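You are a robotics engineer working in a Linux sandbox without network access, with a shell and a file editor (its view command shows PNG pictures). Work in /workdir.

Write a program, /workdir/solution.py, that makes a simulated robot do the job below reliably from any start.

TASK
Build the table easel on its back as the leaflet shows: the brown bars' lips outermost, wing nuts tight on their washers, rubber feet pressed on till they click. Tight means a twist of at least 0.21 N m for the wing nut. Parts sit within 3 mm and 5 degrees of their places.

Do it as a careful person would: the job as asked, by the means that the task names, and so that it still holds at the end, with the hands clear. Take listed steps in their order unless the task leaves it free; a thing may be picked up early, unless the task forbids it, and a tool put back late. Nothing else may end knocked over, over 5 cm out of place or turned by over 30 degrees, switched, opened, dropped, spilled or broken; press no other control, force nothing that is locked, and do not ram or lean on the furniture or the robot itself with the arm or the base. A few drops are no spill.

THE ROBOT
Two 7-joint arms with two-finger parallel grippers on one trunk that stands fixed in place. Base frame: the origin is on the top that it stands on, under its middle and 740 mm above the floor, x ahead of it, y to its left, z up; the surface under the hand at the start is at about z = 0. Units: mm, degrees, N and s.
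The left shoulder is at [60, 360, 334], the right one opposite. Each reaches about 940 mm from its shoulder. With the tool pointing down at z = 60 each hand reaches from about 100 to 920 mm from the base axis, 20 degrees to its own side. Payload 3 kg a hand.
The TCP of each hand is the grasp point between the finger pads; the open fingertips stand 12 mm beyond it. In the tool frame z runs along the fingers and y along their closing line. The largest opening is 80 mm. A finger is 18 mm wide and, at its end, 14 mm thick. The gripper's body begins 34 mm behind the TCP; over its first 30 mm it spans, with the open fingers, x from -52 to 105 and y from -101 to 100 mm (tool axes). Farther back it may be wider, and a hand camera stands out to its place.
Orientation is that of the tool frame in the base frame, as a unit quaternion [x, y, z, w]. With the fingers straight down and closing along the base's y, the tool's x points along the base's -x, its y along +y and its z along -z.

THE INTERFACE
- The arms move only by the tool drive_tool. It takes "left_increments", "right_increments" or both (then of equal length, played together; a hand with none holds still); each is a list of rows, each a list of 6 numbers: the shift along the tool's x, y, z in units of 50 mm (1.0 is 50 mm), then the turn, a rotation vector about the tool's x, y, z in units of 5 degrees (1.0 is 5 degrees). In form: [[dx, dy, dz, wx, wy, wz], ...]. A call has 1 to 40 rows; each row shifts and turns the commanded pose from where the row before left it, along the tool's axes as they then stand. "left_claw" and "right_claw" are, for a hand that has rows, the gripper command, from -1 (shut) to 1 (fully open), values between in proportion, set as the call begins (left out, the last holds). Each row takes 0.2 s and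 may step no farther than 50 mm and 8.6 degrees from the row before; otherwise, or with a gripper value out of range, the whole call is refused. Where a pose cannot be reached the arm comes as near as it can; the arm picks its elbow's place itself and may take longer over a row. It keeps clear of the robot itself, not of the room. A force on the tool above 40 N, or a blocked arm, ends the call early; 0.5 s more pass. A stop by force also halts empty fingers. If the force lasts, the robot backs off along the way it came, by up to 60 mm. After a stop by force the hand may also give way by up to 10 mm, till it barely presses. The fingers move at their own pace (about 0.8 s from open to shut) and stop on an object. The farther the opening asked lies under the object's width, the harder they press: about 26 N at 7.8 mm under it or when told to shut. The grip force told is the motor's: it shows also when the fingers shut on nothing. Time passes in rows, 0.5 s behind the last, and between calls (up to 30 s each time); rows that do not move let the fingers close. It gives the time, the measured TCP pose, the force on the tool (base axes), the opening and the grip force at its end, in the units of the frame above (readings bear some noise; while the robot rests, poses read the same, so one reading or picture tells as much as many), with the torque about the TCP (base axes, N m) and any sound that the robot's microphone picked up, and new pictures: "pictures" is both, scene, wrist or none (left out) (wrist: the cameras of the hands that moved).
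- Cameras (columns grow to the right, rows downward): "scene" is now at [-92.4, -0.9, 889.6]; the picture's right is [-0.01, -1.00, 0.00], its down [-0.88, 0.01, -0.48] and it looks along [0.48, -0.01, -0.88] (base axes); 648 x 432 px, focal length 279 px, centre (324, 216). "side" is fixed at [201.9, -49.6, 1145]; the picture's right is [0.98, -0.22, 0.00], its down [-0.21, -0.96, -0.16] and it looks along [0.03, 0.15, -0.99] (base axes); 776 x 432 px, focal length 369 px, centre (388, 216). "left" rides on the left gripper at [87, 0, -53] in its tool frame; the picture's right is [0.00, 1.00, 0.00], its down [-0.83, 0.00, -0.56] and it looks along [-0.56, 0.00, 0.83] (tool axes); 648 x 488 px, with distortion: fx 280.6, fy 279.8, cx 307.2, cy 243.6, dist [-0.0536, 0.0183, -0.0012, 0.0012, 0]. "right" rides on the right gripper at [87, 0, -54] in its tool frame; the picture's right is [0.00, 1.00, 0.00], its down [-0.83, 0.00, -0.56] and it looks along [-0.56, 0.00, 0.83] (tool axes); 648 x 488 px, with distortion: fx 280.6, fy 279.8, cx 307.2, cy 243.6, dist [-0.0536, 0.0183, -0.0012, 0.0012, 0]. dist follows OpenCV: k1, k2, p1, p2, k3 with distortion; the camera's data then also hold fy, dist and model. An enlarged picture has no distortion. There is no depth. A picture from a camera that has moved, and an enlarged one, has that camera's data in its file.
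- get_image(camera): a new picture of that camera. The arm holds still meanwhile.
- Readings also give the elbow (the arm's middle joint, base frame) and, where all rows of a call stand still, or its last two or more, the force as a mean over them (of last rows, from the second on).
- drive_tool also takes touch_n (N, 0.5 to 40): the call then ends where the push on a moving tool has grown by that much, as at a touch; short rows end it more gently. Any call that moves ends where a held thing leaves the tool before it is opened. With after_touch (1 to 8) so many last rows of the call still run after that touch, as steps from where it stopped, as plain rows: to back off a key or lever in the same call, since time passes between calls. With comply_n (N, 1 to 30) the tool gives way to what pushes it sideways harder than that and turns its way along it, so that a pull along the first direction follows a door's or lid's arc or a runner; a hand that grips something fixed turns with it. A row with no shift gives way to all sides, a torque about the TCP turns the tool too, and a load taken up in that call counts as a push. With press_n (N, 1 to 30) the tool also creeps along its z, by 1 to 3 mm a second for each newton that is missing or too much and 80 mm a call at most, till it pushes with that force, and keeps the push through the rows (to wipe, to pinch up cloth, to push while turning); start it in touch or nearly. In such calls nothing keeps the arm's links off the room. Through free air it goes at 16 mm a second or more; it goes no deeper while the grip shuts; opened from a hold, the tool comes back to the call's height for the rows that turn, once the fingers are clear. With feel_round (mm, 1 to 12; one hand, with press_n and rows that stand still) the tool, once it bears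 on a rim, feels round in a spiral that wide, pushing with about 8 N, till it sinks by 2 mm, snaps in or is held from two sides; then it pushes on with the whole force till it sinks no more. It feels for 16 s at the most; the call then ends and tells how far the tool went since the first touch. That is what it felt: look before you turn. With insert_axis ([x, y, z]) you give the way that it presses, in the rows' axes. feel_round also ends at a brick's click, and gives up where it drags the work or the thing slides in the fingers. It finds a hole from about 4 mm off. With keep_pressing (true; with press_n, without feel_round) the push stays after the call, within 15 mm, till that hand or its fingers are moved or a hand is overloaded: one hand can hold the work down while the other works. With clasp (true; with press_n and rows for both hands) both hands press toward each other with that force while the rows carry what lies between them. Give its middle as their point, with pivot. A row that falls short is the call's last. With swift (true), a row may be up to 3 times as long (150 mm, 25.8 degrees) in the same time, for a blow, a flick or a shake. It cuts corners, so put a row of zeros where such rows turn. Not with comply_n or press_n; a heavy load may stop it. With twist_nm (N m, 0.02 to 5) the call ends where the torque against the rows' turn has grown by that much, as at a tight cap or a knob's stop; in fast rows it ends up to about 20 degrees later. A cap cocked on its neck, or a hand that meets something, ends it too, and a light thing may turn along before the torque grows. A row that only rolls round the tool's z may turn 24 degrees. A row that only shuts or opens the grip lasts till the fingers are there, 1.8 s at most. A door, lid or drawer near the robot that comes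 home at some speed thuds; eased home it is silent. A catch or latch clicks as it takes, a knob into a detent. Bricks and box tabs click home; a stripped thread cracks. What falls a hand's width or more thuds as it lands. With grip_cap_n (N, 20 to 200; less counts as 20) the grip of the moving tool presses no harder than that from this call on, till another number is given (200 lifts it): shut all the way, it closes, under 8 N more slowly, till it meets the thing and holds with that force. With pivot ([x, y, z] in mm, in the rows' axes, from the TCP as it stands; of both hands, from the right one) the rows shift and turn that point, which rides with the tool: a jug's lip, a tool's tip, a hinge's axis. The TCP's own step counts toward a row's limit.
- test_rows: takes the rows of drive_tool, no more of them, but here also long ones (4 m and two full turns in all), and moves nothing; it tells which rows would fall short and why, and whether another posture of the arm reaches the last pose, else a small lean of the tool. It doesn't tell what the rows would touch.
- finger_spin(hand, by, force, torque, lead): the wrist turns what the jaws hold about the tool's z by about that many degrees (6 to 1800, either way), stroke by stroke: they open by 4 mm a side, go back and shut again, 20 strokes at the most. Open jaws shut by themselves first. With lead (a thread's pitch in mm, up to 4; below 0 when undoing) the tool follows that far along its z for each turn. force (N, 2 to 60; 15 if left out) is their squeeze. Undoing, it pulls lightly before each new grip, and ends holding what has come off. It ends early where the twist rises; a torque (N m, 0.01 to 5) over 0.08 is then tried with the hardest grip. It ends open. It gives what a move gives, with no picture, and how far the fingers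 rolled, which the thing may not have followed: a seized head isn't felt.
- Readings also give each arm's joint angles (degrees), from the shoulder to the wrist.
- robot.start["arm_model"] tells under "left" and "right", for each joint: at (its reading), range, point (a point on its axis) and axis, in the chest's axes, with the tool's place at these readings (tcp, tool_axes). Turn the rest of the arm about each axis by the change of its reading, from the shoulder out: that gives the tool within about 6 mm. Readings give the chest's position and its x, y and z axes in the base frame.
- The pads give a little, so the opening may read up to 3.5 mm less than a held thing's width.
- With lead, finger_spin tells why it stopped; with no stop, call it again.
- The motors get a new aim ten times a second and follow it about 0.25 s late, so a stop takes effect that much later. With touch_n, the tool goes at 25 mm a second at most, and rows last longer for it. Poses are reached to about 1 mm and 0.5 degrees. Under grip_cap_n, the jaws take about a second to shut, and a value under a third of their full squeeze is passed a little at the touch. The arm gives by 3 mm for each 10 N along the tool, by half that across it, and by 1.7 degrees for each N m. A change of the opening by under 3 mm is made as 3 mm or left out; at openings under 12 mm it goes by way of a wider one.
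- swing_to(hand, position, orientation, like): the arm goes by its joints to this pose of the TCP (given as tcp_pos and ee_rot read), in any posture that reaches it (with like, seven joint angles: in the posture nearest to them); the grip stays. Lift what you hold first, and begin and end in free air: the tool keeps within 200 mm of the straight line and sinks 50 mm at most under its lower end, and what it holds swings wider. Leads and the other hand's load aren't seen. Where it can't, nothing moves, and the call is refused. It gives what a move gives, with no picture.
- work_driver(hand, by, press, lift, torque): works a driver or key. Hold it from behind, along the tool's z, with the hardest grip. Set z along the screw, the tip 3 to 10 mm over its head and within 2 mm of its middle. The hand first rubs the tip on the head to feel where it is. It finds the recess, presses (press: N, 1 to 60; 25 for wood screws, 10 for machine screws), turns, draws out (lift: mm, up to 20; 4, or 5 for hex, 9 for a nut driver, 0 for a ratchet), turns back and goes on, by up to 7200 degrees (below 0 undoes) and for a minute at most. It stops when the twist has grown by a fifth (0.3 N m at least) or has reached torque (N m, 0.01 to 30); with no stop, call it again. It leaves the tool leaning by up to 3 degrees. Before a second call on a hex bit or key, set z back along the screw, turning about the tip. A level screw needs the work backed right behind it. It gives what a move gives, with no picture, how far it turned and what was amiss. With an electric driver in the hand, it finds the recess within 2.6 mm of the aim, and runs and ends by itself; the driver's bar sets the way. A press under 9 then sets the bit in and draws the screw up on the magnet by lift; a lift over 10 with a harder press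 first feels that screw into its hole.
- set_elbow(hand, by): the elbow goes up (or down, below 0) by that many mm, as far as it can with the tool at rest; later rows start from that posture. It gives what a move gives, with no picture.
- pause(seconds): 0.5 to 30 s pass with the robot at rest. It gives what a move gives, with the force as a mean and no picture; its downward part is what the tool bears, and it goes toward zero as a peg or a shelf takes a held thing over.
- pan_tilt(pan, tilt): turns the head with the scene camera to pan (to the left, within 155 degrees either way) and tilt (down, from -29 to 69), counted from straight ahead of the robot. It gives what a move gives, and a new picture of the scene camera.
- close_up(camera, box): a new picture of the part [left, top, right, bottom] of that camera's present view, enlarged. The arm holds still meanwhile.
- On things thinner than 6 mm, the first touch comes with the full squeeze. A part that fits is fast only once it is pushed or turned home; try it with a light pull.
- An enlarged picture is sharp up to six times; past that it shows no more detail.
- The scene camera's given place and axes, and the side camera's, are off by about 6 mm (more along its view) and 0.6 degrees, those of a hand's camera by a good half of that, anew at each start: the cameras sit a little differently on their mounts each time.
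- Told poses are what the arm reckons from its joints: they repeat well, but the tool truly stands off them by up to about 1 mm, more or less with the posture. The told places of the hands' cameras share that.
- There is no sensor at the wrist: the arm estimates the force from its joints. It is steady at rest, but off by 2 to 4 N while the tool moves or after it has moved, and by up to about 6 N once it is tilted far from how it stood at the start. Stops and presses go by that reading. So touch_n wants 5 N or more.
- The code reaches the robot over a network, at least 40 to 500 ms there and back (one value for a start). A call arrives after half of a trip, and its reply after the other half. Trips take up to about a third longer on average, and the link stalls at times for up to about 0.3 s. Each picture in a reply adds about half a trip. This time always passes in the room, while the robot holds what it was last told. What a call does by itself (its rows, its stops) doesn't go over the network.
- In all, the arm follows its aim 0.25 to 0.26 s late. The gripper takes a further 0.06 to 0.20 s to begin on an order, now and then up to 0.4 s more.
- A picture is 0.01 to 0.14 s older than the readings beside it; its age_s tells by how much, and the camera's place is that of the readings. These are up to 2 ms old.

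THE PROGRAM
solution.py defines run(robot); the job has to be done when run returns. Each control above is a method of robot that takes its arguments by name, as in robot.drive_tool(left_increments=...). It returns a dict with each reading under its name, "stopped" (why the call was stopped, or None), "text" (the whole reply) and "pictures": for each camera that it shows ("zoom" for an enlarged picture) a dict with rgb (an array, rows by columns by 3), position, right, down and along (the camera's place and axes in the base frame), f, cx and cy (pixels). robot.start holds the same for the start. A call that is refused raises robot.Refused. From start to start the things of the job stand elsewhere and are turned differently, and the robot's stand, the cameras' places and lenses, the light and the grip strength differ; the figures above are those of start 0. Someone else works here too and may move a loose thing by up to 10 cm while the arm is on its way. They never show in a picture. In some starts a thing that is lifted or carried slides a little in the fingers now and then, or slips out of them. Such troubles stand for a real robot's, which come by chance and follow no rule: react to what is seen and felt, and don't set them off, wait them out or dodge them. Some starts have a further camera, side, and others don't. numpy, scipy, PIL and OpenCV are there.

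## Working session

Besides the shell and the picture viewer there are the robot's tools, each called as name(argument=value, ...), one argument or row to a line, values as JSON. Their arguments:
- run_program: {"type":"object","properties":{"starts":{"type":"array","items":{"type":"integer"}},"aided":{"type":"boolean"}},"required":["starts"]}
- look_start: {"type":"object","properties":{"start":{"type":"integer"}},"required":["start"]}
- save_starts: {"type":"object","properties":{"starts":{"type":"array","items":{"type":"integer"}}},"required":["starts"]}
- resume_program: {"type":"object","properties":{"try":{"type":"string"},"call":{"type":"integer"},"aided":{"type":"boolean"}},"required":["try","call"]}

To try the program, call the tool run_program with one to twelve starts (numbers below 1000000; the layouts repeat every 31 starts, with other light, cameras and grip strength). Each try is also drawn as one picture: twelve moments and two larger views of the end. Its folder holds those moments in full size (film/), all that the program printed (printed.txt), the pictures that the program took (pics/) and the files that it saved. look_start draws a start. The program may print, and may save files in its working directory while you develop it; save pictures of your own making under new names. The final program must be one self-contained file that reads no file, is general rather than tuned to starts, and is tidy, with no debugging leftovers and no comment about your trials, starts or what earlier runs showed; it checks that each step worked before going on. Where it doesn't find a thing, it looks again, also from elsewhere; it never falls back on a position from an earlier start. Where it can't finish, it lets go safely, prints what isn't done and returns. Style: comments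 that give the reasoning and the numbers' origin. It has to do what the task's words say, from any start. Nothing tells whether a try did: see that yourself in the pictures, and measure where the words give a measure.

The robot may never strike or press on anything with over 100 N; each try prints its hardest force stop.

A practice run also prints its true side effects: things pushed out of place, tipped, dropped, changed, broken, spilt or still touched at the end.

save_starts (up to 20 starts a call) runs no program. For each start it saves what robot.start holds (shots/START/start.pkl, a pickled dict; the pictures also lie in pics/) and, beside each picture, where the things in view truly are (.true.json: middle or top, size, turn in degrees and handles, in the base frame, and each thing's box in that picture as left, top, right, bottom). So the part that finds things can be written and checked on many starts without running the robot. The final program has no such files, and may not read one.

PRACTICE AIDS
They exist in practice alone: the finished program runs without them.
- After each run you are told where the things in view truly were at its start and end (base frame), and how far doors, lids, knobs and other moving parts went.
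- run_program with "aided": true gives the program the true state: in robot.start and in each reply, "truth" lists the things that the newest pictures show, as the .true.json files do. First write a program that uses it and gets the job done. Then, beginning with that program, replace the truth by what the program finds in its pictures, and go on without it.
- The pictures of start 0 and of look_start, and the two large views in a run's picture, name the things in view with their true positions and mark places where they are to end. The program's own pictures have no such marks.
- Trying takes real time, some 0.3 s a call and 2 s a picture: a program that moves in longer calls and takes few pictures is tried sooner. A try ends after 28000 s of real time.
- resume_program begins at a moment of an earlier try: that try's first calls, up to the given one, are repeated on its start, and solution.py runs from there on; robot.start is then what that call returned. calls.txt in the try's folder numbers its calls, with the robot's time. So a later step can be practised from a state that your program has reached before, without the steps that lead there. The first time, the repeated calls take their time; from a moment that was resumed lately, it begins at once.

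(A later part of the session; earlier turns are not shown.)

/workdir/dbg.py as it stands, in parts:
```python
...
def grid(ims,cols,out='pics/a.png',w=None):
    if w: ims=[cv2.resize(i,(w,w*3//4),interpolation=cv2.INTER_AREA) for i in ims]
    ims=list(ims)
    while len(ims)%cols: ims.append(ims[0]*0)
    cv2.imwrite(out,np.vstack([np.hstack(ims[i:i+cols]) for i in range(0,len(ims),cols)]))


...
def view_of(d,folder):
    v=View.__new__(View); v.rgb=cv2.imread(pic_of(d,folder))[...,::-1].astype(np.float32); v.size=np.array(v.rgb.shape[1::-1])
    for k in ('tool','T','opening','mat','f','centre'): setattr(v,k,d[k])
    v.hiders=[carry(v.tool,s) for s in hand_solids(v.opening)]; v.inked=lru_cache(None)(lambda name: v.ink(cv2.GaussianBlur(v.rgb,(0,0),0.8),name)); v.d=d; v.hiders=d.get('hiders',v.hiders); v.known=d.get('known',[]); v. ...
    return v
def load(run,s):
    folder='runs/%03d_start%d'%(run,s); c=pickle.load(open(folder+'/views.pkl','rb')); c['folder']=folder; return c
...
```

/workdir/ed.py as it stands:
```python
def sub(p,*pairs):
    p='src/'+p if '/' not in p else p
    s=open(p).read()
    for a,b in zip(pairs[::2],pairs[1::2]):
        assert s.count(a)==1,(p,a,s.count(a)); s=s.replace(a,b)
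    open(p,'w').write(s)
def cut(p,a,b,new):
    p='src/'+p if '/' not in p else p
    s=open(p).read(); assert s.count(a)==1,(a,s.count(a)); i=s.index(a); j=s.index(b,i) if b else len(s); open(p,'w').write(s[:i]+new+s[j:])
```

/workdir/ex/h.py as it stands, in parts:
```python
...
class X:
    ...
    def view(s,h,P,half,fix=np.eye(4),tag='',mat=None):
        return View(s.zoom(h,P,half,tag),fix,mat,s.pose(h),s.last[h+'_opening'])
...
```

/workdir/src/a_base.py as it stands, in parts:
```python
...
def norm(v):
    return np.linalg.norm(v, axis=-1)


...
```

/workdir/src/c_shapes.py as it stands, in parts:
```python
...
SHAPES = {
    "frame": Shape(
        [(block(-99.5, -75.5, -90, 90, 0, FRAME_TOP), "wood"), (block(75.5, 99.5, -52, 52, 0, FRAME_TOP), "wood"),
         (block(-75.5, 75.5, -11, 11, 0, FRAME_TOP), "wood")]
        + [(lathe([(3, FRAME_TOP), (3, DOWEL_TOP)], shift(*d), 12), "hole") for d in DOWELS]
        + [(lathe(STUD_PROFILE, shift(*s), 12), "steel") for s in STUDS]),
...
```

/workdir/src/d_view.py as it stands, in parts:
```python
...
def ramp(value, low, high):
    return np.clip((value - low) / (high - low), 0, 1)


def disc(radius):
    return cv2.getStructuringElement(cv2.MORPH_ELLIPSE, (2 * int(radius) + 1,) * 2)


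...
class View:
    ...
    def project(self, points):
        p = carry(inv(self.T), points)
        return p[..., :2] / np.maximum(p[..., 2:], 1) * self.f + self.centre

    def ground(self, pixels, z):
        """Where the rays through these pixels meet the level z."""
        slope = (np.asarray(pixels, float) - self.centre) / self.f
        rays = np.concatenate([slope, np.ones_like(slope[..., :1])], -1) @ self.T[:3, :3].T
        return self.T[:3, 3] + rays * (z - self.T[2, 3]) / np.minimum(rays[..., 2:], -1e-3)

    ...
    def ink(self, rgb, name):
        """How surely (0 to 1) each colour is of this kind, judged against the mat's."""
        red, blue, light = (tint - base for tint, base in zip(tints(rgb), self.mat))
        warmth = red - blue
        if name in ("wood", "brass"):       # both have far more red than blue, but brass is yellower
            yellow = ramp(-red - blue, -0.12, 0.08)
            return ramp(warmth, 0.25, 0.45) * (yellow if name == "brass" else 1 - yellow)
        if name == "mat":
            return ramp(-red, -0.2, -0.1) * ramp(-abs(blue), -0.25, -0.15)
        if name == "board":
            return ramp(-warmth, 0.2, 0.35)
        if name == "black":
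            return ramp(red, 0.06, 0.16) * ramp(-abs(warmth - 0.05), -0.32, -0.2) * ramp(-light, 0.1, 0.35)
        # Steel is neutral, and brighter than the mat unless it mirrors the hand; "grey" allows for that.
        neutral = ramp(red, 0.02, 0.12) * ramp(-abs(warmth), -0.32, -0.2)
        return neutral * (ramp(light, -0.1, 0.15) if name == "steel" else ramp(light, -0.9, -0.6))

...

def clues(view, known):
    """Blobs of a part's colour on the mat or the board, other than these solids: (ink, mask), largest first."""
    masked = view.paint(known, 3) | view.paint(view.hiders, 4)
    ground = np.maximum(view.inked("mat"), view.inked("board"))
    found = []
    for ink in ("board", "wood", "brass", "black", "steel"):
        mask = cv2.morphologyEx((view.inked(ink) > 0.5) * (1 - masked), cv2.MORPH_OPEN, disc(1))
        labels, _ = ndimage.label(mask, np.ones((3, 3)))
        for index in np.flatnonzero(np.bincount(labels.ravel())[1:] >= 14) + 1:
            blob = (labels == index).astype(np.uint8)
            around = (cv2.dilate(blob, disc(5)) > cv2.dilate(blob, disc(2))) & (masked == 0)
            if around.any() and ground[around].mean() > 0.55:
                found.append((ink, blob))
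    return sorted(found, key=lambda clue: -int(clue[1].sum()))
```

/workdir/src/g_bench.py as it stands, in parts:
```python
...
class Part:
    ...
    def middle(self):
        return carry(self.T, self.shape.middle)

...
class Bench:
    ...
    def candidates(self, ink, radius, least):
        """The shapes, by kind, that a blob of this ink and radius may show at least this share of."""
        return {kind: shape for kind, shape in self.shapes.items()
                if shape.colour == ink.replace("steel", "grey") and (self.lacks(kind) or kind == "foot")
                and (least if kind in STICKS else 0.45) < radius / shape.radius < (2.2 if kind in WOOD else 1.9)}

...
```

run_program(
  starts=[126,127,134,135,137,139,140,141,142,143,144,146],
)

```text
start 126: the program ran to its end; ended at 208 s after 201 calls; force stops 0; side effects: none; picture: runs/031_start126/film.png
truly, at the start (base frame, mm): easel back frame middle [213.0, 148.0, 25.0], turned -170.0 degrees; easel leg middle [365.0, 318.0, 6.0], turned 2.0 degrees; easel leg middle [272.0, 378.0, 6.0], turned 11.0 degrees; easel mast middle [364.0, 467.0, 6.0], turned 0.0 degrees; canvas ledge middle [432.0, -295.0, 16.0], turned -90.0 degrees; top clamp bar middle [544.0, -264.0, 12.0], turned 4.0 degrees; easel washer middle [253.0, -229.0, 18.0], turned 89.0 degrees; easel washer middle [252.0, -281.0, 18.0], turned 89.0 degrees; easel washer middle [251.0, -333.0, 18.0], turned 89.0 degrees; easel washer middle [250.0, -385.0, 18.0], turned 89.0 degrees; wing nut middle [162.0, -268.0, 9.0], turned -120.0 degrees; wing nut middle [187.0, -91.0, 9.0], turned 148.0 degrees; wing nut middle [308.0, -102.0, 9.0], turned 178.0 degrees; wing nut middle [44.0, -86.0, 9.0],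 turned 137.0 degrees; rubber foot middle [290.0, -301.0, 19.0], turned -123.0 degrees; rubber foot middle [419.0, -15.0, 10.0], turned 127.0 degrees
truly, at the end (base frame, mm): easel back frame middle [213.0, 148.0, 25.0], turned -170.0 degrees; easel leg middle [365.0, 318.0, 6.0], turned 2.0 degrees; easel leg middle [272.0, 378.0, 6.0], turned 11.0 degrees; easel mast middle [364.0, 467.0, 6.0], turned 0.0 degrees; canvas ledge middle [432.0, -295.0, 16.0], turned -90.0 degrees; top clamp bar middle [544.0, -264.0, 12.0], turned 4.0 degrees; easel washer middle [253.0, -229.0, 18.0], turned 89.0 degrees; easel washer middle [252.0, -281.0, 18.0], turned 89.0 degrees; easel washer middle [251.0, -333.0, 18.0], turned 89.0 degrees; easel washer middle [250.0, -385.0, 18.0], turned 89.0 degrees; wing nut middle [162.0, -268.0, 9.0], turned -120.0 degrees; wing nut middle [187.0, -91.0, 9.0], turned 148.0 degrees; wing nut middle [308.0, -102.0, 9.0], turned 178.0 degrees; wing nut middle [44.0, -86.0, 9.0], turned 137.0 degrees; rubber foot middle [290.0, -301.0, 19.0], turned -123.0 degrees; rubber foot middle [419.0, -15.0, 10.0], turned 127.0 degrees

start 127: the program ran to its end; ended at 172 s after 185 calls; force stops 0; side effects: none; picture: runs/031_start127/film.png
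truly, at the start (base frame, mm): easel back frame middle [245.0, 217.0, 25.0], turned -9.0 degrees; easel leg middle [268.0, 361.0, 6.0], turned -1.0 degrees; easel leg middle [285.0, 471.0, 6.0], turned 1.0 degrees; easel mast middle [217.0, 564.0, 6.0], turned 20.0 degrees; canvas ledge middle [423.0, -255.0, 16.0], turned 102.0 degrees; top clamp bar middle [242.0, 28.0, 12.0], turned -169.0 degrees; easel washer middle [242.0, -92.0, 18.0], turned 90.0 degrees; easel washer middle [242.0, -144.0, 18.0], turned 90.0 degrees; easel washer middle [242.0, -196.0, 18.0], turned 90.0 degrees; easel washer middle [242.0, -248.0, 18.0], turned 90.0 degrees; wing nut middle [375.0, 10.0, 9.0], turned 64.0 degrees; wing nut middle [350.0, -337.0, 9.0], turned -30.0 degrees; wing nut middle [564.0, -165.0, 9.0], turned 53.0 degrees; wing nut middle [87.0, -133.0, 9.0], turned 70.0 degrees; rubber foot middle [336.0, -244.0, 19.0], turned -72.0 degrees; rubber foot middle [426.0, 87.0, 10.0], turned 146.0 degrees
truly, at the end (base frame, mm): easel back frame middle [245.0, 217.0, 25.0], turned -9.0 degrees; easel leg middle [268.0, 361.0, 6.0], turned -1.0 degrees; easel leg middle [285.0, 471.0, 6.0], turned 1.0 degrees; easel mast middle [217.0, 564.0, 6.0], turned 20.0 degrees; canvas ledge middle [423.0, -255.0, 16.0], turned 102.0 degrees; top clamp bar middle [242.0, 28.0, 12.0], turned -169.0 degrees; easel washer middle [242.0, -92.0, 18.0], turned 90.0 degrees; easel washer middle [242.0, -144.0, 18.0], turned 90.0 degrees; easel washer middle [242.0, -196.0, 18.0], turned 90.0 degrees; easel washer middle [242.0, -248.0, 18.0], turned 90.0 degrees; wing nut middle [375.0, 10.0, 9.0], turned 64.0 degrees; wing nut middle [350.0, -337.0, 9.0], turned -30.0 degrees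; wing nut middle [564.0, -165.0, 9.0], turned 53.0 degrees; wing nut middle [87.0, -133.0, 9.0], turned 70.0 degrees; rubber foot middle [336.0, -244.0, 19.0], turned -72.0 degrees; rubber foot middle [426.0, 87.0, 10.0], turned 146.0 degrees

start 134: the program ran to its end; ended at 211 s after 186 calls; force stops 0; side effects: none; picture: runs/031_start134/film.png
truly, at the start (base frame, mm): easel back frame middle [236.0, 155.0, 25.0], turned 84.0 degrees; easel leg middle [324.0, 330.0, 6.0], turned 4.0 degrees; easel leg middle [335.0, 378.0, 6.0], turned 3.0 degrees; easel mast middle [352.0, 464.0, 6.0], turned -164.0 degrees; canvas ledge middle [409.0, -249.0, 16.0], turned 96.0 degrees; top clamp bar middle [205.0, -114.0, 12.0], turned -9.0 degrees; easel washer middle [237.0, -189.0, 18.0], turned 94.0 degrees; easel washer middle [241.0, -241.0, 18.0], turned 94.0 degrees; easel washer middle [244.0, -293.0, 18.0], turned 94.0 degrees; easel washer middle [247.0, -345.0, 18.0], turned 94.0 degrees; wing nut middle [339.0, -248.0, 18.0], turned 63.0 degrees; wing nut middle [168.0, -398.0, 9.0], turned 141.0 degrees; wing nut middle [353.0, -61.0, 9.0], turned 24.0 degrees; wing nut middle [346.0, -411.0, 9.0], turned -117.0 degrees; rubber foot middle [481.0, -293.0, 10.0], turned -31.0 degrees; rubber foot middle [519.0, -254.0, 10.0], turned 5.0 degrees
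truly, at the end (base frame, mm): easel back frame middle [236.0, 155.0, 25.0], turned 84.0 degrees; easel leg middle [324.0, 330.0, 6.0], turned 4.0 degrees; easel leg middle [335.0, 378.0, 6.0], turned 3.0 degrees; easel mast middle [352.0, 464.0, 6.0], turned -164.0 degrees; canvas ledge middle [409.0, -249.0, 16.0], turned 96.0 degrees; top clamp bar middle [205.0, -114.0, 12.0], turned -9.0 degrees; easel washer middle [237.0, -189.0, 18.0], turned 94.0 degrees; easel washer middle [241.0, -241.0, 18.0], turned 94.0 degrees; easel washer middle [244.0, -293.0, 18.0], turned 94.0 degrees; easel washer middle [247.0, -345.0, 18.0], turned 94.0 degrees; wing nut middle [339.0, -248.0, 18.0], turned 63.0 degrees; wing nut middle [168.0, -398.0, 9.0], turned 141.0 degrees; wing nut middle [353.0, -61.0, 9.0], turned 24.0 degrees; wing nut middle [346.0, -411.0, 9.0], turned -117.0 degrees; rubber foot middle [481.0, -293.0, 10.0], turned -31.0 degrees; rubber foot middle [519.0, -254.0, 10.0], turned 5.0 degrees

start 135: the program ran to its end; ended at 136 s after 131 calls; force stops 0; side effects: none; picture: runs/031_start135/film.png
truly, at the start (base frame, mm): easel back frame middle [293.0, -427.0, 25.0], turned -20.0 degrees; easel leg middle [442.0, -206.0, 6.0], turned 5.0 degrees; easel leg middle [345.0, -153.0, 6.0], turned 5.0 degrees; easel mast middle [464.0, -33.0, 6.0], turned 152.0 degrees; canvas ledge middle [416.0, -793.0, 16.0], turned -97.0 degrees; top clamp bar middle [549.0, -790.0, 12.0], turned -115.0 degrees; easel washer middle [228.0, -709.0, 18.0], turned 92.0 degrees; easel washer middle [230.0, -761.0, 18.0], turned 92.0 degrees; easel washer middle [232.0, -813.0, 18.0], turned 92.0 degrees; easel washer middle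 [235.0, -865.0, 18.0], turned 92.0 degrees; wing nut middle [372.0, -619.0, 9.0], turned 84.0 degrees; wing nut middle [81.0, -574.0, 9.0], turned 123.0 degrees; wing nut middle [327.0, -903.0, 5.0], turned 174.0 degrees; wing nut middle [185.0, -973.0, 9.0], turned 156.0 degrees; rubber foot middle [132.0, -662.0, 10.0], turned -69.0 degrees; rubber foot middle [162.0, -813.0, 10.0], turned -4.0 degrees
truly, at the end (base frame, mm): easel back frame middle [293.0, -427.0, 25.0], turned -20.0 degrees; easel leg middle [442.0, -206.0, 6.0], turned 5.0 degrees; easel leg middle [345.0, -153.0, 6.0], turned 5.0 degrees; easel mast middle [464.0, -33.0, 6.0], turned 152.0 degrees; canvas ledge middle [416.0, -793.0, 16.0], turned -97.0 degrees; top clamp bar middle [549.0, -790.0, 12.0], turned -115.0 degrees; easel washer middle [228.0, -709.0, 18.0], turned 92.0 degrees; easel washer middle [230.0, -761.0, 18.0], turned 92.0 degrees; easel washer middle [232.0, -813.0, 18.0], turned 92.0 degrees; easel washer middle [235.0, -865.0, 18.0], turned 92.0 degrees; wing nut middle [372.0, -619.0, 9.0], turned 84.0 degrees; wing nut middle [81.0, -574.0, 9.0], turned 123.0 degrees; wing nut middle [327.0, -903.0, 5.0], turned 174.0 degrees; wing nut middle [185.0, -973.0, 9.0], turned 156.0 degrees; rubber foot middle [132.0, -662.0, 10.0], turned -69.0 degrees; rubber foot middle [162.0, -813.0, 10.0], turned -4.0 degrees

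start 137: the program ran to its end; ended at 180 s after 199 calls; force stops 0; side effects: none; picture: runs/031_start137/film.png
truly, at the start (base frame, mm): easel back frame middle [327.0, -255.0, 25.0], turned -90.0 degrees; easel leg middle [300.0, -10.0, 6.0], turned 1.0 degrees; easel leg middle [429.0, 93.0, 6.0], turned -13.0 degrees; easel mast middle [304.0, -97.0, 6.0], turned -176.0 degrees; canvas ledge middle [551.0, -655.0, 16.0], turned 90.0 degrees; top clamp bar middle [450.0, -656.0, 12.0], turned -73.0 degrees; easel washer middle [279.0, -464.0, 18.0], turned 85.0 degrees; easel washer middle [274.0, -516.0, 18.0], turned 85.0 degrees; easel washer middle [270.0, -567.0, 18.0], turned 85.0 degrees; easel washer middle [266.0, -619.0, 18.0], turned 85.0 degrees; wing nut middle [345.0, -568.0, 18.0], turned -146.0 degrees; wing nut middle [402.0, -405.0, 9.0], turned 21.0 degrees; wing nut middle [434.0, -457.0, 9.0], turned -36.0 degrees; wing nut middle [175.0, -471.0, 9.0], turned 101.0 degrees; rubber foot middle [208.0, -292.0, 10.0], turned 72.0 degrees; rubber foot middle [173.0, -715.0, 10.0], turned 165.0 degrees
truly, at the end (base frame, mm): easel back frame middle [327.0, -255.0, 25.0], turned -90.0 degrees; easel leg middle [300.0, -10.0, 6.0], turned 1.0 degrees; easel leg middle [429.0, 93.0, 6.0], turned -13.0 degrees; easel mast middle [304.0, -97.0, 6.0], turned -176.0 degrees; canvas ledge middle [551.0, -655.0, 16.0], turned 90.0 degrees; top clamp bar middle [450.0, -656.0, 12.0], turned -73.0 degrees; easel washer middle [279.0, -464.0, 18.0], turned 85.0 degrees; easel washer middle [274.0, -516.0, 18.0], turned 85.0 degrees; easel washer middle [270.0, -567.0, 18.0], turned 85.0 degrees; easel washer middle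 [266.0, -619.0, 18.0], turned 85.0 degrees; wing nut middle [345.0, -568.0, 18.0], turned -146.0 degrees; wing nut middle [402.0, -405.0, 9.0], turned 21.0 degrees; wing nut middle [434.0, -457.0, 9.0], turned -36.0 degrees; wing nut middle [175.0, -471.0, 9.0], turned 101.0 degrees; rubber foot middle [208.0, -292.0, 10.0], turned 72.0 degrees; rubber foot middle [173.0, -715.0, 10.0], turned 165.0 degrees

start 139: the program ran to its end; ended at 152 s after 144 calls; force stops 0; side effects: none; picture: runs/031_start139/film.png
truly, at the start (base frame, mm): easel back frame middle [232.0, 92.0, 25.0], turned -92.0 degrees; easel leg middle [286.0, 378.0, 6.0], turned -6.0 degrees; easel leg middle [410.0, 472.0, 6.0], turned -3.0 degrees; easel mast middle [275.0, 590.0, 6.0], turned 176.0 degrees; canvas ledge middle [410.0, -160.0, 16.0], turned -88.0 degrees; top clamp bar middle [472.0, -178.0, 12.0], turned 97.0 degrees; easel washer middle [242.0, -92.0, 18.0], turned 90.0 degrees; easel washer middle [242.0, -144.0, 18.0], turned 90.0 degrees; easel washer middle [242.0, -196.0, 18.0], turned 90.0 degrees; easel washer middle [242.0, -248.0, 18.0], turned 90.0 degrees; wing nut middle [358.0, 125.0, 9.0], turned 41.0 degrees; wing nut middle [127.0, -150.0, 9.0], turned -167.0 degrees; wing nut middle [87.0, -44.0, 9.0], turned -15.0 degrees; wing nut middle [29.0, -239.0, 9.0], turned 39.0 degrees; rubber foot middle [283.0, -312.0, 10.0], turned -87.0 degrees; rubber foot middle [363.0, -54.0, 8.0], turned 162.0 degrees
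truly, at the end (base frame, mm): easel back frame middle [232.0, 92.0, 25.0], turned -92.0 degrees; easel leg middle [286.0, 378.0, 6.0], turned -6.0 degrees; easel leg middle [410.0, 472.0, 6.0], turned -3.0 degrees; easel mast middle [275.0, 590.0, 6.0], turned 176.0 degrees; canvas ledge middle [410.0, -160.0, 16.0], turned -88.0 degrees; top clamp bar middle [472.0, -178.0, 12.0], turned 97.0 degrees; easel washer middle [242.0, -92.0, 18.0], turned 90.0 degrees; easel washer middle [242.0, -144.0, 18.0], turned 90.0 degrees; easel washer middle [242.0, -196.0, 18.0], turned 90.0 degrees; easel washer middle [242.0, -248.0, 18.0], turned 90.0 degrees; wing nut middle [358.0, 125.0, 9.0], turned 41.0 degrees; wing nut middle [127.0, -150.0, 9.0], turned -167.0 degrees; wing nut middle [87.0, -44.0, 9.0], turned -15.0 degrees; wing nut middle [29.0, -239.0, 9.0], turned 39.0 degrees; rubber foot middle [283.0, -312.0, 10.0], turned -87.0 degrees; rubber foot middle [363.0, -54.0, 8.0], turned 162.0 degrees

start 140: the program ran to its end; ended at 178 s after 151 calls; force stops 0; side effects: none; picture: runs/031_start140/film.png
truly, at the start (base frame, mm): easel back frame middle [337.0, 221.0, 25.0], turned 174.0 degrees; easel leg middle [367.0, 351.0, 6.0], turned 1.0 degrees; easel leg middle [359.0, 408.0, 6.0], turned -6.0 degrees; easel mast middle [395.0, 496.0, 6.0], turned -9.0 degrees; canvas ledge middle [243.0, 7.0, 16.0], turned -149.0 degrees; top clamp bar middle [597.0, -186.0, 12.0], turned -28.0 degrees; easel washer middle [242.0, -142.0, 18.0], turned 90.0 degrees; easel washer middle [242.0, -194.0, 18.0], turned 90.0 degrees; easel washer middle [242.0, -246.0, 18.0], turned 90.0 degrees; easel washer middle [242.0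, -298.0, 18.0], turned 90.0 degrees; wing nut middle [408.0, -289.0, 9.0], turned -5.0 degrees; wing nut middle [378.0, -202.0, 5.0], turned -66.0 degrees; wing nut middle [366.0, 10.0, 9.0], turned -100.0 degrees; wing nut middle [172.0, -189.0, 9.0], turned -108.0 degrees; rubber foot middle [423.0, -327.0, 10.0], turned -176.0 degrees; rubber foot middle [492.0, -173.0, 10.0], turned -171.0 degrees
truly, at the end (base frame, mm): easel back frame middle [337.0, 221.0, 25.0], turned 174.0 degrees; easel leg middle [367.0, 351.0, 6.0], turned 1.0 degrees; easel leg middle [359.0, 408.0, 6.0], turned -6.0 degrees; easel mast middle [395.0, 496.0, 6.0], turned -9.0 degrees; canvas ledge middle [243.0, 7.0, 16.0], turned -149.0 degrees; top clamp bar middle [597.0, -186.0, 12.0], turned -28.0 degrees; easel washer middle [242.0, -142.0, 18.0], turned 90.0 degrees; easel washer middle [242.0, -194.0, 18.0], turned 90.0 degrees; easel washer middle [242.0, -246.0, 18.0], turned 90.0 degrees; easel washer middle [242.0, -298.0, 18.0], turned 90.0 degrees; wing nut middle [408.0, -289.0, 9.0], turned -5.0 degrees; wing nut middle [378.0, -202.0, 5.0], turned -66.0 degrees; wing nut middle [366.0, 10.0, 9.0], turned -100.0 degrees; wing nut middle [172.0, -189.0, 9.0], turned -108.0 degrees; rubber foot middle [423.0, -327.0, 10.0], turned -176.0 degrees; rubber foot middle [492.0, -173.0, 10.0], turned -171.0 degrees

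start 141: the program ran to its end; ended at 148 s after 139 calls; force stops 0; side effects: none; picture: runs/031_start141/film.png
truly, at the start (base frame, mm): easel back frame middle [269.0, -367.0, 25.0], turned -139.0 degrees; easel leg middle [415.0, -193.0, 6.0], turned 5.0 degrees; easel leg middle [368.0, -114.0, 6.0], turned 10.0 degrees; easel mast middle [337.0, -37.0, 6.0], turned -177.0 degrees; canvas ledge middle [453.0, -792.0, 16.0], turned -69.0 degrees; top clamp bar middle [570.0, -784.0, 12.0], turned 116.0 degrees; easel washer middle [242.0, -692.0, 18.0], turned 90.0 degrees; easel washer middle [242.0, -744.0, 18.0], turned 90.0 degrees; easel washer middle [242.0, -796.0, 18.0], turned 90.0 degrees; easel washer middle [242.0, -848.0, 18.0], turned 90.0 degrees; wing nut middle [342.0, -763.0, 18.0], turned 106.0 degrees; wing nut middle [272.0, -626.0, 9.0], turned -118.0 degrees; wing nut middle [74.0, -854.0, 9.0], turned 101.0 degrees; wing nut middle [291.0, -540.0, 9.0], turned 68.0 degrees; rubber foot middle [435.0, -522.0, 10.0], turned 170.0 degrees; rubber foot middle [107.0, -720.0, 10.0], turned -163.0 degrees
truly, at the end (base frame, mm): easel back frame middle [269.0, -367.0, 25.0], turned -139.0 degrees; easel leg middle [415.0, -193.0, 6.0], turned 5.0 degrees; easel leg middle [368.0, -114.0, 6.0], turned 10.0 degrees; easel mast middle [337.0, -37.0, 6.0], turned -177.0 degrees; canvas ledge middle [453.0, -792.0, 16.0], turned -69.0 degrees; top clamp bar middle [570.0, -784.0, 12.0], turned 116.0 degrees; easel washer middle [242.0, -692.0, 18.0], turned 90.0 degrees; easel washer middle [242.0, -744.0, 18.0], turned 90.0 degrees; easel washer middle [242.0, -796.0, 18.0], turned 90.0 degrees; easel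 washer middle [242.0, -848.0, 18.0], turned 90.0 degrees; wing nut middle [342.0, -763.0, 18.0], turned 106.0 degrees; wing nut middle [272.0, -626.0, 9.0], turned -118.0 degrees; wing nut middle [74.0, -854.0, 9.0], turned 101.0 degrees; wing nut middle [291.0, -540.0, 9.0], turned 68.0 degrees; rubber foot middle [435.0, -522.0, 10.0], turned 170.0 degrees; rubber foot middle [107.0, -720.0, 10.0], turned -163.0 degrees

start 142: the program ran to its end; ended at 232 s after 184 calls; force stops 0; side effects: none; picture: runs/031_start142/film.png
truly, at the start (base frame, mm): easel back frame middle [269.0, -374.0, 25.0], turned -175.0 degrees; easel leg middle [305.0, -176.0, 6.0], turned 6.0 degrees; easel leg middle [422.0, -118.0, 6.0], turned -2.0 degrees; easel mast middle [297.0, -28.0, 6.0], turned 171.0 degrees; canvas ledge middle [410.0, -871.0, 16.0], turned 104.0 degrees; top clamp bar middle [503.0, -748.0, 12.0], turned -58.0 degrees; easel washer middle [238.0, -666.0, 18.0], turned 83.0 degrees; easel washer middle [231.0, -718.0, 18.0], turned 83.0 degrees; easel washer middle [225.0, -770.0, 18.0], turned 83.0 degrees; easel washer middle [218.0, -821.0, 18.0], turned 83.0 degrees; wing nut middle [107.0, -643.0, 9.0], turned 132.0 degrees; wing nut middle [249.0, -913.0, 9.0], turned -92.0 degrees; wing nut middle [330.0, -671.0, 18.0], turned -70.0 degrees; wing nut middle [79.0, -781.0, 9.0], turned 1.0 degrees; rubber foot middle [107.0, -531.0, 10.0], turned 65.0 degrees; rubber foot middle [51.0, -722.0, 10.0], turned -107.0 degrees
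truly, at the end (base frame, mm): easel back frame middle [269.0, -374.0, 25.0], turned -175.0 degrees; easel leg middle [305.0, -176.0, 6.0], turned 6.0 degrees; easel leg middle [422.0, -118.0, 6.0], turned -2.0 degrees; easel mast middle [297.0, -28.0, 6.0], turned 171.0 degrees; canvas ledge middle [410.0, -871.0, 16.0], turned 104.0 degrees; top clamp bar middle [503.0, -748.0, 12.0], turned -58.0 degrees; easel washer middle [238.0, -666.0, 18.0], turned 83.0 degrees; easel washer middle [231.0, -718.0, 18.0], turned 83.0 degrees; easel washer middle [225.0, -770.0, 18.0], turned 83.0 degrees; easel washer middle [218.0, -821.0, 18.0], turned 83.0 degrees; wing nut middle [107.0, -643.0, 9.0], turned 132.0 degrees; wing nut middle [249.0, -913.0, 9.0], turned -92.0 degrees; wing nut middle [330.0, -671.0, 18.0], turned -70.0 degrees; wing nut middle [79.0, -781.0, 9.0], turned 1.0 degrees; rubber foot middle [107.0, -531.0, 10.0], turned 65.0 degrees; rubber foot middle [51.0, -722.0, 10.0], turned -107.0 degrees

start 143: the program ran to its end; ended at 148 s after 167 calls; force stops 0; side effects: none; picture: runs/031_start143/film.png
truly, at the start (base frame, mm): easel back frame middle [206.0, 189.0, 25.0], turned -14.0 degrees; easel leg middle [306.0, 359.0, 6.0], turned -5.0 degrees; easel leg middle [371.0, 417.0, 6.0], turned 0.0 degrees; easel mast middle [345.0, 512.0, 6.0], turned 19.0 degrees; canvas ledge middle [394.0, -87.0, 16.0], turned -75.0 degrees; top clamp bar middle [472.0, -218.0, 12.0], turned 74.0 degrees; easel washer middle [174.0, -117.0, 18.0], turned 107.0 degrees; easel washer middle [189.0, -166.0, 18.0], turned 107.0 degrees; easel washer middle [205.0, -216.0, 18.0], turned 107.0 degrees; easel washer middle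 [220.0, -266.0, 18.0], turned 107.0 degrees; wing nut middle [192.0, -375.0, 9.0], turned -65.0 degrees; wing nut middle [384.0, -317.0, 9.0], turned -44.0 degrees; wing nut middle [470.0, -321.0, 9.0], turned 82.0 degrees; wing nut middle [632.0, -174.0, 9.0], turned 132.0 degrees; rubber foot middle [265.0, -75.0, 19.0], turned -141.0 degrees; rubber foot middle [415.0, -273.0, 10.0], turned 6.0 degrees
truly, at the end (base frame, mm): easel back frame middle [206.0, 189.0, 25.0], turned -14.0 degrees; easel leg middle [306.0, 359.0, 6.0], turned -5.0 degrees; easel leg middle [371.0, 417.0, 6.0], turned 0.0 degrees; easel mast middle [345.0, 512.0, 6.0], turned 19.0 degrees; canvas ledge middle [394.0, -87.0, 16.0], turned -75.0 degrees; top clamp bar middle [472.0, -218.0, 12.0], turned 74.0 degrees; easel washer middle [174.0, -117.0, 18.0], turned 107.0 degrees; easel washer middle [189.0, -166.0, 18.0], turned 107.0 degrees; easel washer middle [205.0, -216.0, 18.0], turned 107.0 degrees; easel washer middle [220.0, -266.0, 18.0], turned 107.0 degrees; wing nut middle [192.0, -375.0, 9.0], turned -65.0 degrees; wing nut middle [384.0, -317.0, 9.0], turned -44.0 degrees; wing nut middle [470.0, -321.0, 9.0], turned 82.0 degrees; wing nut middle [632.0, -174.0, 9.0], turned 132.0 degrees; rubber foot middle [265.0, -75.0, 19.0], turned -141.0 degrees; rubber foot middle [415.0, -273.0, 10.0], turned 6.0 degrees

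start 144: the program ran to its end; ended at 148 s after 154 calls; force stops 0; side effects: none; picture: runs/031_start144/film.png
truly, at the start (base frame, mm): easel back frame middle [257.0, 140.0, 25.0], turned -61.0 degrees; easel leg middle [318.0, 309.0, 6.0], turned 7.0 degrees; easel leg middle [353.0, 365.0, 6.0], turned 7.0 degrees; easel mast middle [426.0, 447.0, 6.0], turned 6.0 degrees; canvas ledge middle [579.0, -302.0, 16.0], turned 101.0 degrees; top clamp bar middle [425.0, -271.0, 12.0], turned 137.0 degrees; easel washer middle [242.0, -192.0, 18.0], turned 90.0 degrees; easel washer middle [242.0, -244.0, 18.0], turned 90.0 degrees; easel washer middle [242.0, -296.0, 18.0], turned 90.0 degrees; easel washer middle [242.0, -348.0, 18.0], turned 90.0 degrees; wing nut middle [314.0, -480.0, 9.0], turned 29.0 degrees; wing nut middle [423.0, -183.0, 9.0], turned 62.0 degrees; wing nut middle [154.0, -231.0, 9.0], turned -67.0 degrees; wing nut middle [242.0, -443.0, 9.0], turned -3.0 degrees; rubber foot middle [360.0, -58.0, 10.0], turned 43.0 degrees; rubber foot middle [425.0, -28.0, 10.0], turned 164.0 degrees
truly, at the end (base frame, mm): easel back frame middle [257.0, 140.0, 25.0], turned -61.0 degrees; easel leg middle [318.0, 309.0, 6.0], turned 7.0 degrees; easel leg middle [353.0, 365.0, 6.0], turned 7.0 degrees; easel mast middle [426.0, 447.0, 6.0], turned 6.0 degrees; canvas ledge middle [579.0, -302.0, 16.0], turned 101.0 degrees; top clamp bar middle [425.0, -271.0, 12.0], turned 137.0 degrees; easel washer middle [242.0, -192.0, 18.0], turned 90.0 degrees; easel washer middle [242.0, -244.0, 18.0], turned 90.0 degrees; easel washer middle [242.0, -296.0, 18.0], turned 90.0 degrees; easel washer middle [242.0,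 -348.0, 18.0], turned 90.0 degrees; wing nut middle [314.0, -480.0, 9.0], turned 29.0 degrees; wing nut middle [423.0, -183.0, 9.0], turned 62.0 degrees; wing nut middle [154.0, -231.0, 9.0], turned -67.0 degrees; wing nut middle [242.0, -443.0, 9.0], turned -3.0 degrees; rubber foot middle [360.0, -58.0, 10.0], turned 43.0 degrees; rubber foot middle [425.0, -28.0, 10.0], turned 164.0 degrees

start 146: the program ran to its end; ended at 167 s after 189 calls; force stops 0; side effects: none; picture: runs/031_start146/film.png
truly, at the start (base frame, mm): easel back frame middle [312.0, -41.0, 25.0], turned -38.0 degrees; easel leg middle [354.0, 210.0, 6.0], turned 3.0 degrees; easel leg middle [258.0, 259.0, 6.0], turned 8.0 degrees; easel mast middle [210.0, 145.0, 6.0], turned 169.0 degrees; canvas ledge middle [428.0, -401.0, 16.0], turned 80.0 degrees; top clamp bar middle [600.0, -379.0, 12.0], turned 8.0 degrees; easel washer middle [238.0, -297.0, 18.0], turned 91.0 degrees; easel washer middle [239.0, -349.0, 18.0], turned 91.0 degrees; easel washer middle [240.0, -401.0, 18.0], turned 91.0 degrees; easel washer middle [240.0, -453.0, 18.0], turned 91.0 degrees; wing nut middle [136.0, -518.0, 9.0], turned 146.0 degrees; wing nut middle [331.0, -440.0, 18.0], turned -40.0 degrees; wing nut middle [180.0, -225.0, 9.0], turned 28.0 degrees; wing nut middle [340.0, -229.0, 9.0], turned -4.0 degrees; rubber foot middle [393.0, -261.0, 10.0], turned -26.0 degrees; rubber foot middle [266.0, -220.0, 10.0], turned -73.0 degrees
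truly, at the end (base frame, mm): easel back frame middle [312.0, -41.0, 25.0], turned -38.0 degrees; easel leg middle [354.0, 210.0, 6.0], turned 3.0 degrees; easel leg middle [258.0, 259.0, 6.0], turned 8.0 degrees; easel mast middle [210.0, 145.0, 6.0], turned 169.0 degrees; canvas ledge middle [428.0, -401.0, 16.0], turned 80.0 degrees; top clamp bar middle [600.0, -379.0, 12.0], turned 8.0 degrees; easel washer middle [238.0, -297.0, 18.0], turned 91.0 degrees; easel washer middle [239.0, -349.0, 18.0], turned 91.0 degrees; easel washer middle [240.0, -401.0, 18.0], turned 91.0 degrees; easel washer middle [240.0, -453.0, 18.0], turned 91.0 degrees; wing nut middle [136.0, -518.0, 9.0], turned 146.0 degrees; wing nut middle [331.0, -440.0, 18.0], turned -40.0 degrees; wing nut middle [180.0, -225.0, 9.0], turned 28.0 degrees; wing nut middle [340.0, -229.0, 9.0], turned -4.0 degrees; rubber foot middle [393.0, -261.0, 10.0], turned -26.0 degrees; rubber foot middle [266.0, -220.0, 10.0], turned -73.0 degrees
```

```bash
cd /workdir; for d in runs/031*; do echo -n "${d: -3} "; grep -h -E "RESULT|Trace|Error" $d/log.txt | sed "s/'//g; s/0\././g; s/, /,/g; s/: /:/g" | tr '\n' ' '; grep -h END $d/log.txt | cut -d' ' -f4-; done; python - <<'E'
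import pickle
e=pickle.load(open('runs/031_start126/views.pkl','rb'))['extra']
print(len(e['probes'])); print(e['probes'][0][4]); print(e['probes'][-1][4])
E
```

```text
126 52 66 RESULT {frame:[.85],board:[.8],mast:[.84],leg:[.9,.91],ledge:[.92],bar:[.95],washer:[.7,.7,.7,.71],nut:[.89,.9,.91,.79],foot:[.69,.95,.9]} lacks [] cpu 15
127 48 56 RESULT {frame:[.84],board:[.89],mast:[.82],leg:[.9,.86],ledge:[.9],bar:[.89],washer:[.63,.76,.73,.74,.76],nut:[.88,.81,.9,.88],foot:[.71,.95,.94]} lacks [] cpu 13
134 68 91 RESULT {frame:[.87],board:[.82],mast:[.89],leg:[.92,.91],ledge:[.91],bar:[.9],washer:[.69,.73,.75,.76],nut:[.87,.88,.76],foot:[.71,.94,.96]} lacks [nut] cpu 15
135 61 61 RESULT {frame:[.9],board:[.82],mast:[.88],leg:[.91,.85],ledge:[.91],bar:[.93],washer:[.75,.78,.78,.77],nut:[.89,.81,.85,.87],foot:[.7,.95,.95]} lacks [] cpu 21
137 79 93 RESULT {frame:[.91],board:[.82],mast:[.89],leg:[.93,.87],ledge:[.9],bar:[.95],washer:[.69,.73,.74,.74],nut:[.89,.77,.82],foot:[.68,.96,.96]} lacks [nut] cpu 26
139 50 58 RESULT {frame:[.85],board:[.84],mast:[.9],leg:[.92,.89],ledge:[.88],bar:[.96],washer:[.65,.71,.7,.71,.72],nut:[.89,.88,.87,.86],foot:[.72,.95,.91]} lacks [] cpu 12
140 46 63 RESULT {frame:[.86],board:[.85],mast:[.92],leg:[.89,.9],ledge:[.88],bar:[.87],washer:[.69,.7,.69,.7],nut:[.87,.87,.85,.81],foot:[.71,.95,.94]} lacks [] cpu 20
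141 81 97 RESULT {frame:[.87],board:[.88],mast:[.91],leg:[.91,.9],ledge:[.89],bar:[.95],washer:[.78,.8,.82,.8],nut:[.77,.79,.91],foot:[.69,.94,.96]} lacks [nut] cpu 24
142 87 126 RESULT {frame:[.88],board:[.86],mast:[.83],leg:[.88,.88],ledge:[.9],bar:[.94],washer:[.7,.72,.76,.77],nut:[.9,.9,.85],foot:[.95,.94]} lacks [nut] cpu 33
143 56 52 RESULT {frame:[.89],board:[.9],mast:[.9],leg:[.91,.91],ledge:[.92],bar:[.95],washer:[.69,.76,.73,.74],nut:[.86,.88,.82,.85],foot:[.71,.97,.96]} lacks [] cpu 14
144 47 59 RESULT {frame:[.86],board:[.85],mast:[.9],leg:[.92,.91],ledge:[.85],bar:[.93],washer:[.76,.79,.8,.8],nut:[.88,.89,.84,.81],foot:[.7,.96,.95]} lacks [] cpu 15
146 56 56 RESULT {frame:[.85],board:[.84],mast:[.91],leg:[.82,.87],ledge:[.88],bar:[.95],washer:[.76,.79,.78,.78],nut:[.83,.83,.86,.68],foot:[.64,.95,.95]} lacks [] cpu 19
96
left hand would fall short: row 15, 20, 21, 22, 23, 24, 25, 26, 27, 28, 29, 30, 31, 32, 33, 34, 35, 36, 37, 38, 39, 40 (row 15: the arm would meet the robot's body; short by 6.0 mm and 0.0 degrees; no clear posture reaches the last pose from here)
left hand would fall short: row 19, 20, 21, 22, 23, 24, 25, 26, 27, 28, 29, 30, 31, 32, 33, 34, 35, 36, 37, 38, 39, 40 (row 19: the arm would meet the other arm; short by 10.0 mm and 0.0 degrees; another posture of the arm reaches the last pose)
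```

```bash
cd /workdir && cat > t20.py <<'E'
from dbg import *
ims=[]
for s,P in ((134,[(168,-398)]),(137,[(175,-471)]),(141,[(342,-763),(272,-626),(74,-854),(291,-540)]),(142,[(107,-643),(249,-913),(330,-671),(79,-781)])):
    c=load(31,s); have=[T[:2,3] for k,T,sc in c['extra']['parts'] if k=='nut']
    for p in P:
        if norm(np.array(have)-p).min()>10:
            S=[(d,view_of(d,c['folder'])) for d in c['views'] if d['name']=='station']; row=[]
            S=sorted([(abs(v.T[1,3]-p[1])+ (v.T[0,3]>400)*60,d['n'],v) for d,v in S],key=lambda x:x[0])[:4]
            print(s,p,[l.strip()[:90] for l in open(c['folder']+'/log.txt') if 'nut' in l and 'seen' in l and norm(np.array(l.split('] [')[1].split(']')[0].split()[:2],float)-p)<25])
            for _,n,v in S:
                u=v.project(np.r_[p,8]).astype(int); im=cv2.copyMakeBorder(v.rgb.astype(np.uint8)[...,::-1],300,300,300,300,0)
                im=cv2.resize(im[u[1]+260:u[1]+340,u[0]+260:u[0]+340],(240,240),interpolation=cv2.INTER_CUBIC) if (u>-200).all() and u[0]<850 and u[1]<700 else np.zeros((240,240,3),np.uint8)
                cv2.putText(im,'%d:%d'%(s,n),(3,18),0,.6,(0,255,255),2); ims.append(im)
grid(ims,4)
for s in (127,139): print([(T[:3,3].round(),round(sc,2)) for k,T,sc in load(31,s)['extra']['parts'] if k=='washer' and sc<.67])
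E
python t20.py
```

```text
141 (342, -763) []
142 (330, -671) []
[(array([ 234., -154.,   -2.]), 0.63)]
[(array([ 240., -155.,   -2.]), 0.65)]
```

View /workdir/pics/a.png

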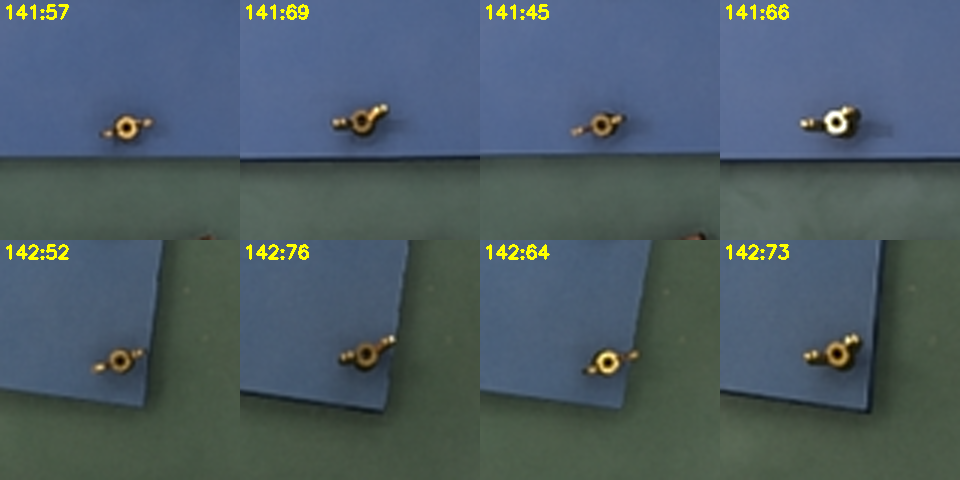

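```bash
cd /workdir && python - <<'E'
from ed import *
sub('d_view.py','''        if name == "mat":
''','''        if name == "warm":                  # brass from afar, blurred with the blue board
            return ramp(warmth, 0.1, 0.3)
        if name == "mat":
''','''        mask = cv2.morphologyEx((view.inked(ink) > 0.5) * (1 - masked), cv2.MORPH_OPEN, disc(1))''',
'''        mask = cv2.morphologyEx((view.inked(CLUE_INKS[ink]) > 0.5) * (1 - masked), cv2.MORPH_OPEN, disc(1))''',
'''    for ink in ("board", "wood", "brass", "black", "steel"):''','''    for ink in CLUE_INKS:''',
'''def clues(view, known):''','''CLUE_INKS = {"board": "board", "wood": "wood", "brass": "warm", "black": "black", "grey": "steel"}


def clues(view, known):''','''other than these solids: (ink, mask), largest first."""''','''other than these solids: (colour, mask), largest first."""''')
sub('g_bench.py','shape.colour == ink.replace("steel", "grey")','shape.colour == ink')
E
cat > t20.py <<'E'
import dbg
from dbg import *
import lay
for s in (126,127,134,135,137,139,140,141,142,143,144,146):
    c=load(31,s); P=[Part(k,SHAPES[k],T,sc) for k,T,sc in c['extra']['parts']]; known=[so for p in P if p.sure and p.kind not in('nut','board') for so in p.solids]
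    nuts=np.array([p.middle[:2] for p in P if p.kind=='nut']+{134:[(339,-248)],137:[(345,-568)],141:[(342,-763)],142:[(330,-671)]}.get(s,[])); res=[]
    for ink in ('brass','warm'):
        dbg.CLUE_INKS['brass']=ink; hit=np.zeros(len(nuts),int); false=0
        for d in c['views']:
            if d['name']!='station': continue
            v=view_of(d,c['folder'])
            for k,blob in clues(v,known):
                if k!='brass': continue
                ce,r=cv2.minEnclosingCircle(v.ground(np.argwhere(blob)[:,::-1],10)[:,:2].astype(np.float32))
                if .45<r/SHAPES['nut'].radius<1.9 and abs(ce[1]-v.T[1,3])<260:
                    e=norm(nuts-ce)
                    if e.min()<14: hit[e.argmin()]+=1
                    else: false+=1
        res.append((hit.tolist(),false))
    print(s,res,[round(float(p.T[2,3]),1) for p in P if p.kind=='washer'])
E
python t20.py; grep -h -A6 -E "STEP washer" runs/029_start124/log.txt runs/029_start131/log.txt | grep -E "grip|in hand|depth|felt" | cut -c1-90 | head -24; grep -h -E "^[0-9]+ [0-9]+ (depth|felt)" runs/029_start1{24,28,31,32}/log.txt | cut -d' ' -f3- | awk '{printf "%s %.1f/%.1f; ", $1,$2,$3}'
```

```text
126 [([2, 3, 4, 3], 0), ([2, 3, 4, 3], 1)] [15.4, 15.4, 15.4, 15.4]
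127 [([3, 2, 2, 2], 0), ([3, 2, 2, 2], 1)] [-1.6, 15.4, 15.4, 15.4, 15.4]
134 [([4, 4, 3, 0], 0), ([4, 4, 4, 5], 2)] [15.4, 15.4, 15.4, 15.4]
135 [([3, 3, 1, 1], 2), ([3, 2, 1, 1], 10)] [15.4, 15.4, 15.4, 15.4]
137 [([5, 5, 4, 0], 1), ([5, 5, 4, 5], 7)] [15.4, 15.4, 15.4, 15.4]
139 [([3, 3, 2, 2], 0), ([2, 3, 2, 2], 1)] [-1.6, 15.4, 15.4, 15.4, 15.4]
140 [([2, 2, 2, 1], 0), ([2, 2, 2, 2], 1)] [15.4, 15.4, 15.4, 15.4]
141 [([3, 4, 1, 0], 3), ([4, 4, 1, 3], 17)] [15.4, 15.4, 15.4, 15.4]
142 [([2, 2, 2, 0], 3), ([2, 2, 2, 4], 17)] [15.4, 15.4, 15.4, 15.4]
143 [([1, 2, 2, 2], 0), ([1, 2, 2, 3], 1)] [-1.6, 15.4, 15.4, 15.4]
144 [([2, 2, 2, 2], 0), ([2, 2, 2, 2], 1)] [15.4, 15.4, 15.4, 15.4]
146 [([3, 3, 2, 1], 0), ([3, 3, 2, 3], 2)] [15.4, 15.4, 15.4, 15.4]
182 288 grip 16.7 17 [-0.52  0.25 -0.9 ]
187 294 in hand washer [ 0.89 -0.01  0.18 -0.13 -1.6  -0.  ] 0.94
192 299 depth 1.5489545887589813 9.648954588758983
206 318 grip 16.7 17 [-0.26 -0.01 -0.  ]
211 323 in hand washer [ 0.82 -0.01  0.16  0.3  -1.35  0.  ] 0.93
218 331 depth 1.6494543690790238 10.549454369079022
232 348 grip 16.7 17 [-0.17 -0.69  0.1 ]
237 358 in hand washer [ 0.7  -0.02  0.15  0.24 -1.59  0.  ] 0.97
245 368 depth 10.64623441566249 10.64623441566249
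261 388 grip 16.7 17 [-0.63  0.23 -0.6 ]
270 404 in hand washer [ 1.46  0.07  0.23 -0.15 -1.77  0.  ] 0.92
274 409 depth 9.6525401936753 9.952540193675297
170 260 grip 21.7 22 [ 0.25  0.16 -0.3 ]
184 281 grip 16.7 17 [-0.45 -0.76 -0.5 ]
210 320 grip 16.7 17 [ 0.89  0.12 -0.11]
215 326 in hand washer [ 2.18  0.16  0.37 -0.26 -1.3   0.  ] 0.81
221 332 depth 1.3439952444871395 9.218710226185635
235 364 grip 16.7 17 [ 0.05 -0.39 -0.1 ]
240 374 in hand washer [ 1.39  0.02 -0.04  0.14 -1.23 -0.  ] 0.82
259 398 grip 16.7 17 [-0.18  0.38 -0.8 ]
264 409 in hand washer [ 0.88  0.14  0.16 -0.43 -1.39 -0.  ] 1.00
268 414 depth 9.451126231815977 9.751126231815974
depth 1.5/9.6; depth 1.8/9.6; felt 0.0/1.4; depth 1.6/10.5; depth 10.5/10.5; depth 10.6/10.6; depth 9.7/10.0; depth 4.5/4.4; depth 4.5/4.4; depth 4.5/4.4; depth 4.8/4.4; felt -3.6/0.0; depth 10.2/10.7; depth 1.7/10.1; depth 1.7/10.1; felt 0.0/-5.2; depth 9.7/10.3; depth 9.8/10.2; depth 9.7/10.1; depth 1.3/9.2; depth 2.0/9.2; felt 0.0/-7.1; depth 10.1/10.4; depth 9.5/9.8; depth 0.1/4.4; felt 0.0/-1.2; depth -20.2/-23.1; felt 0.0/7.6; depth 5.2/4.4; depth 9.9/9.9; depth 2.5/10.7; depth 10.4/10.7; depth 1.2/10.3; felt 0.0/1.1; depth 2.0/8.7; depth 2.0/8.7; felt 0.0/1.0; depth 1.9/10.3; depth 2.2/10.3; felt 0.0/0.7; depth 3.8/4.4; depth 4.7/4.4; depth -1.8/4.4; felt 0.0/6.2; depth 4.5/4.4; 
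```

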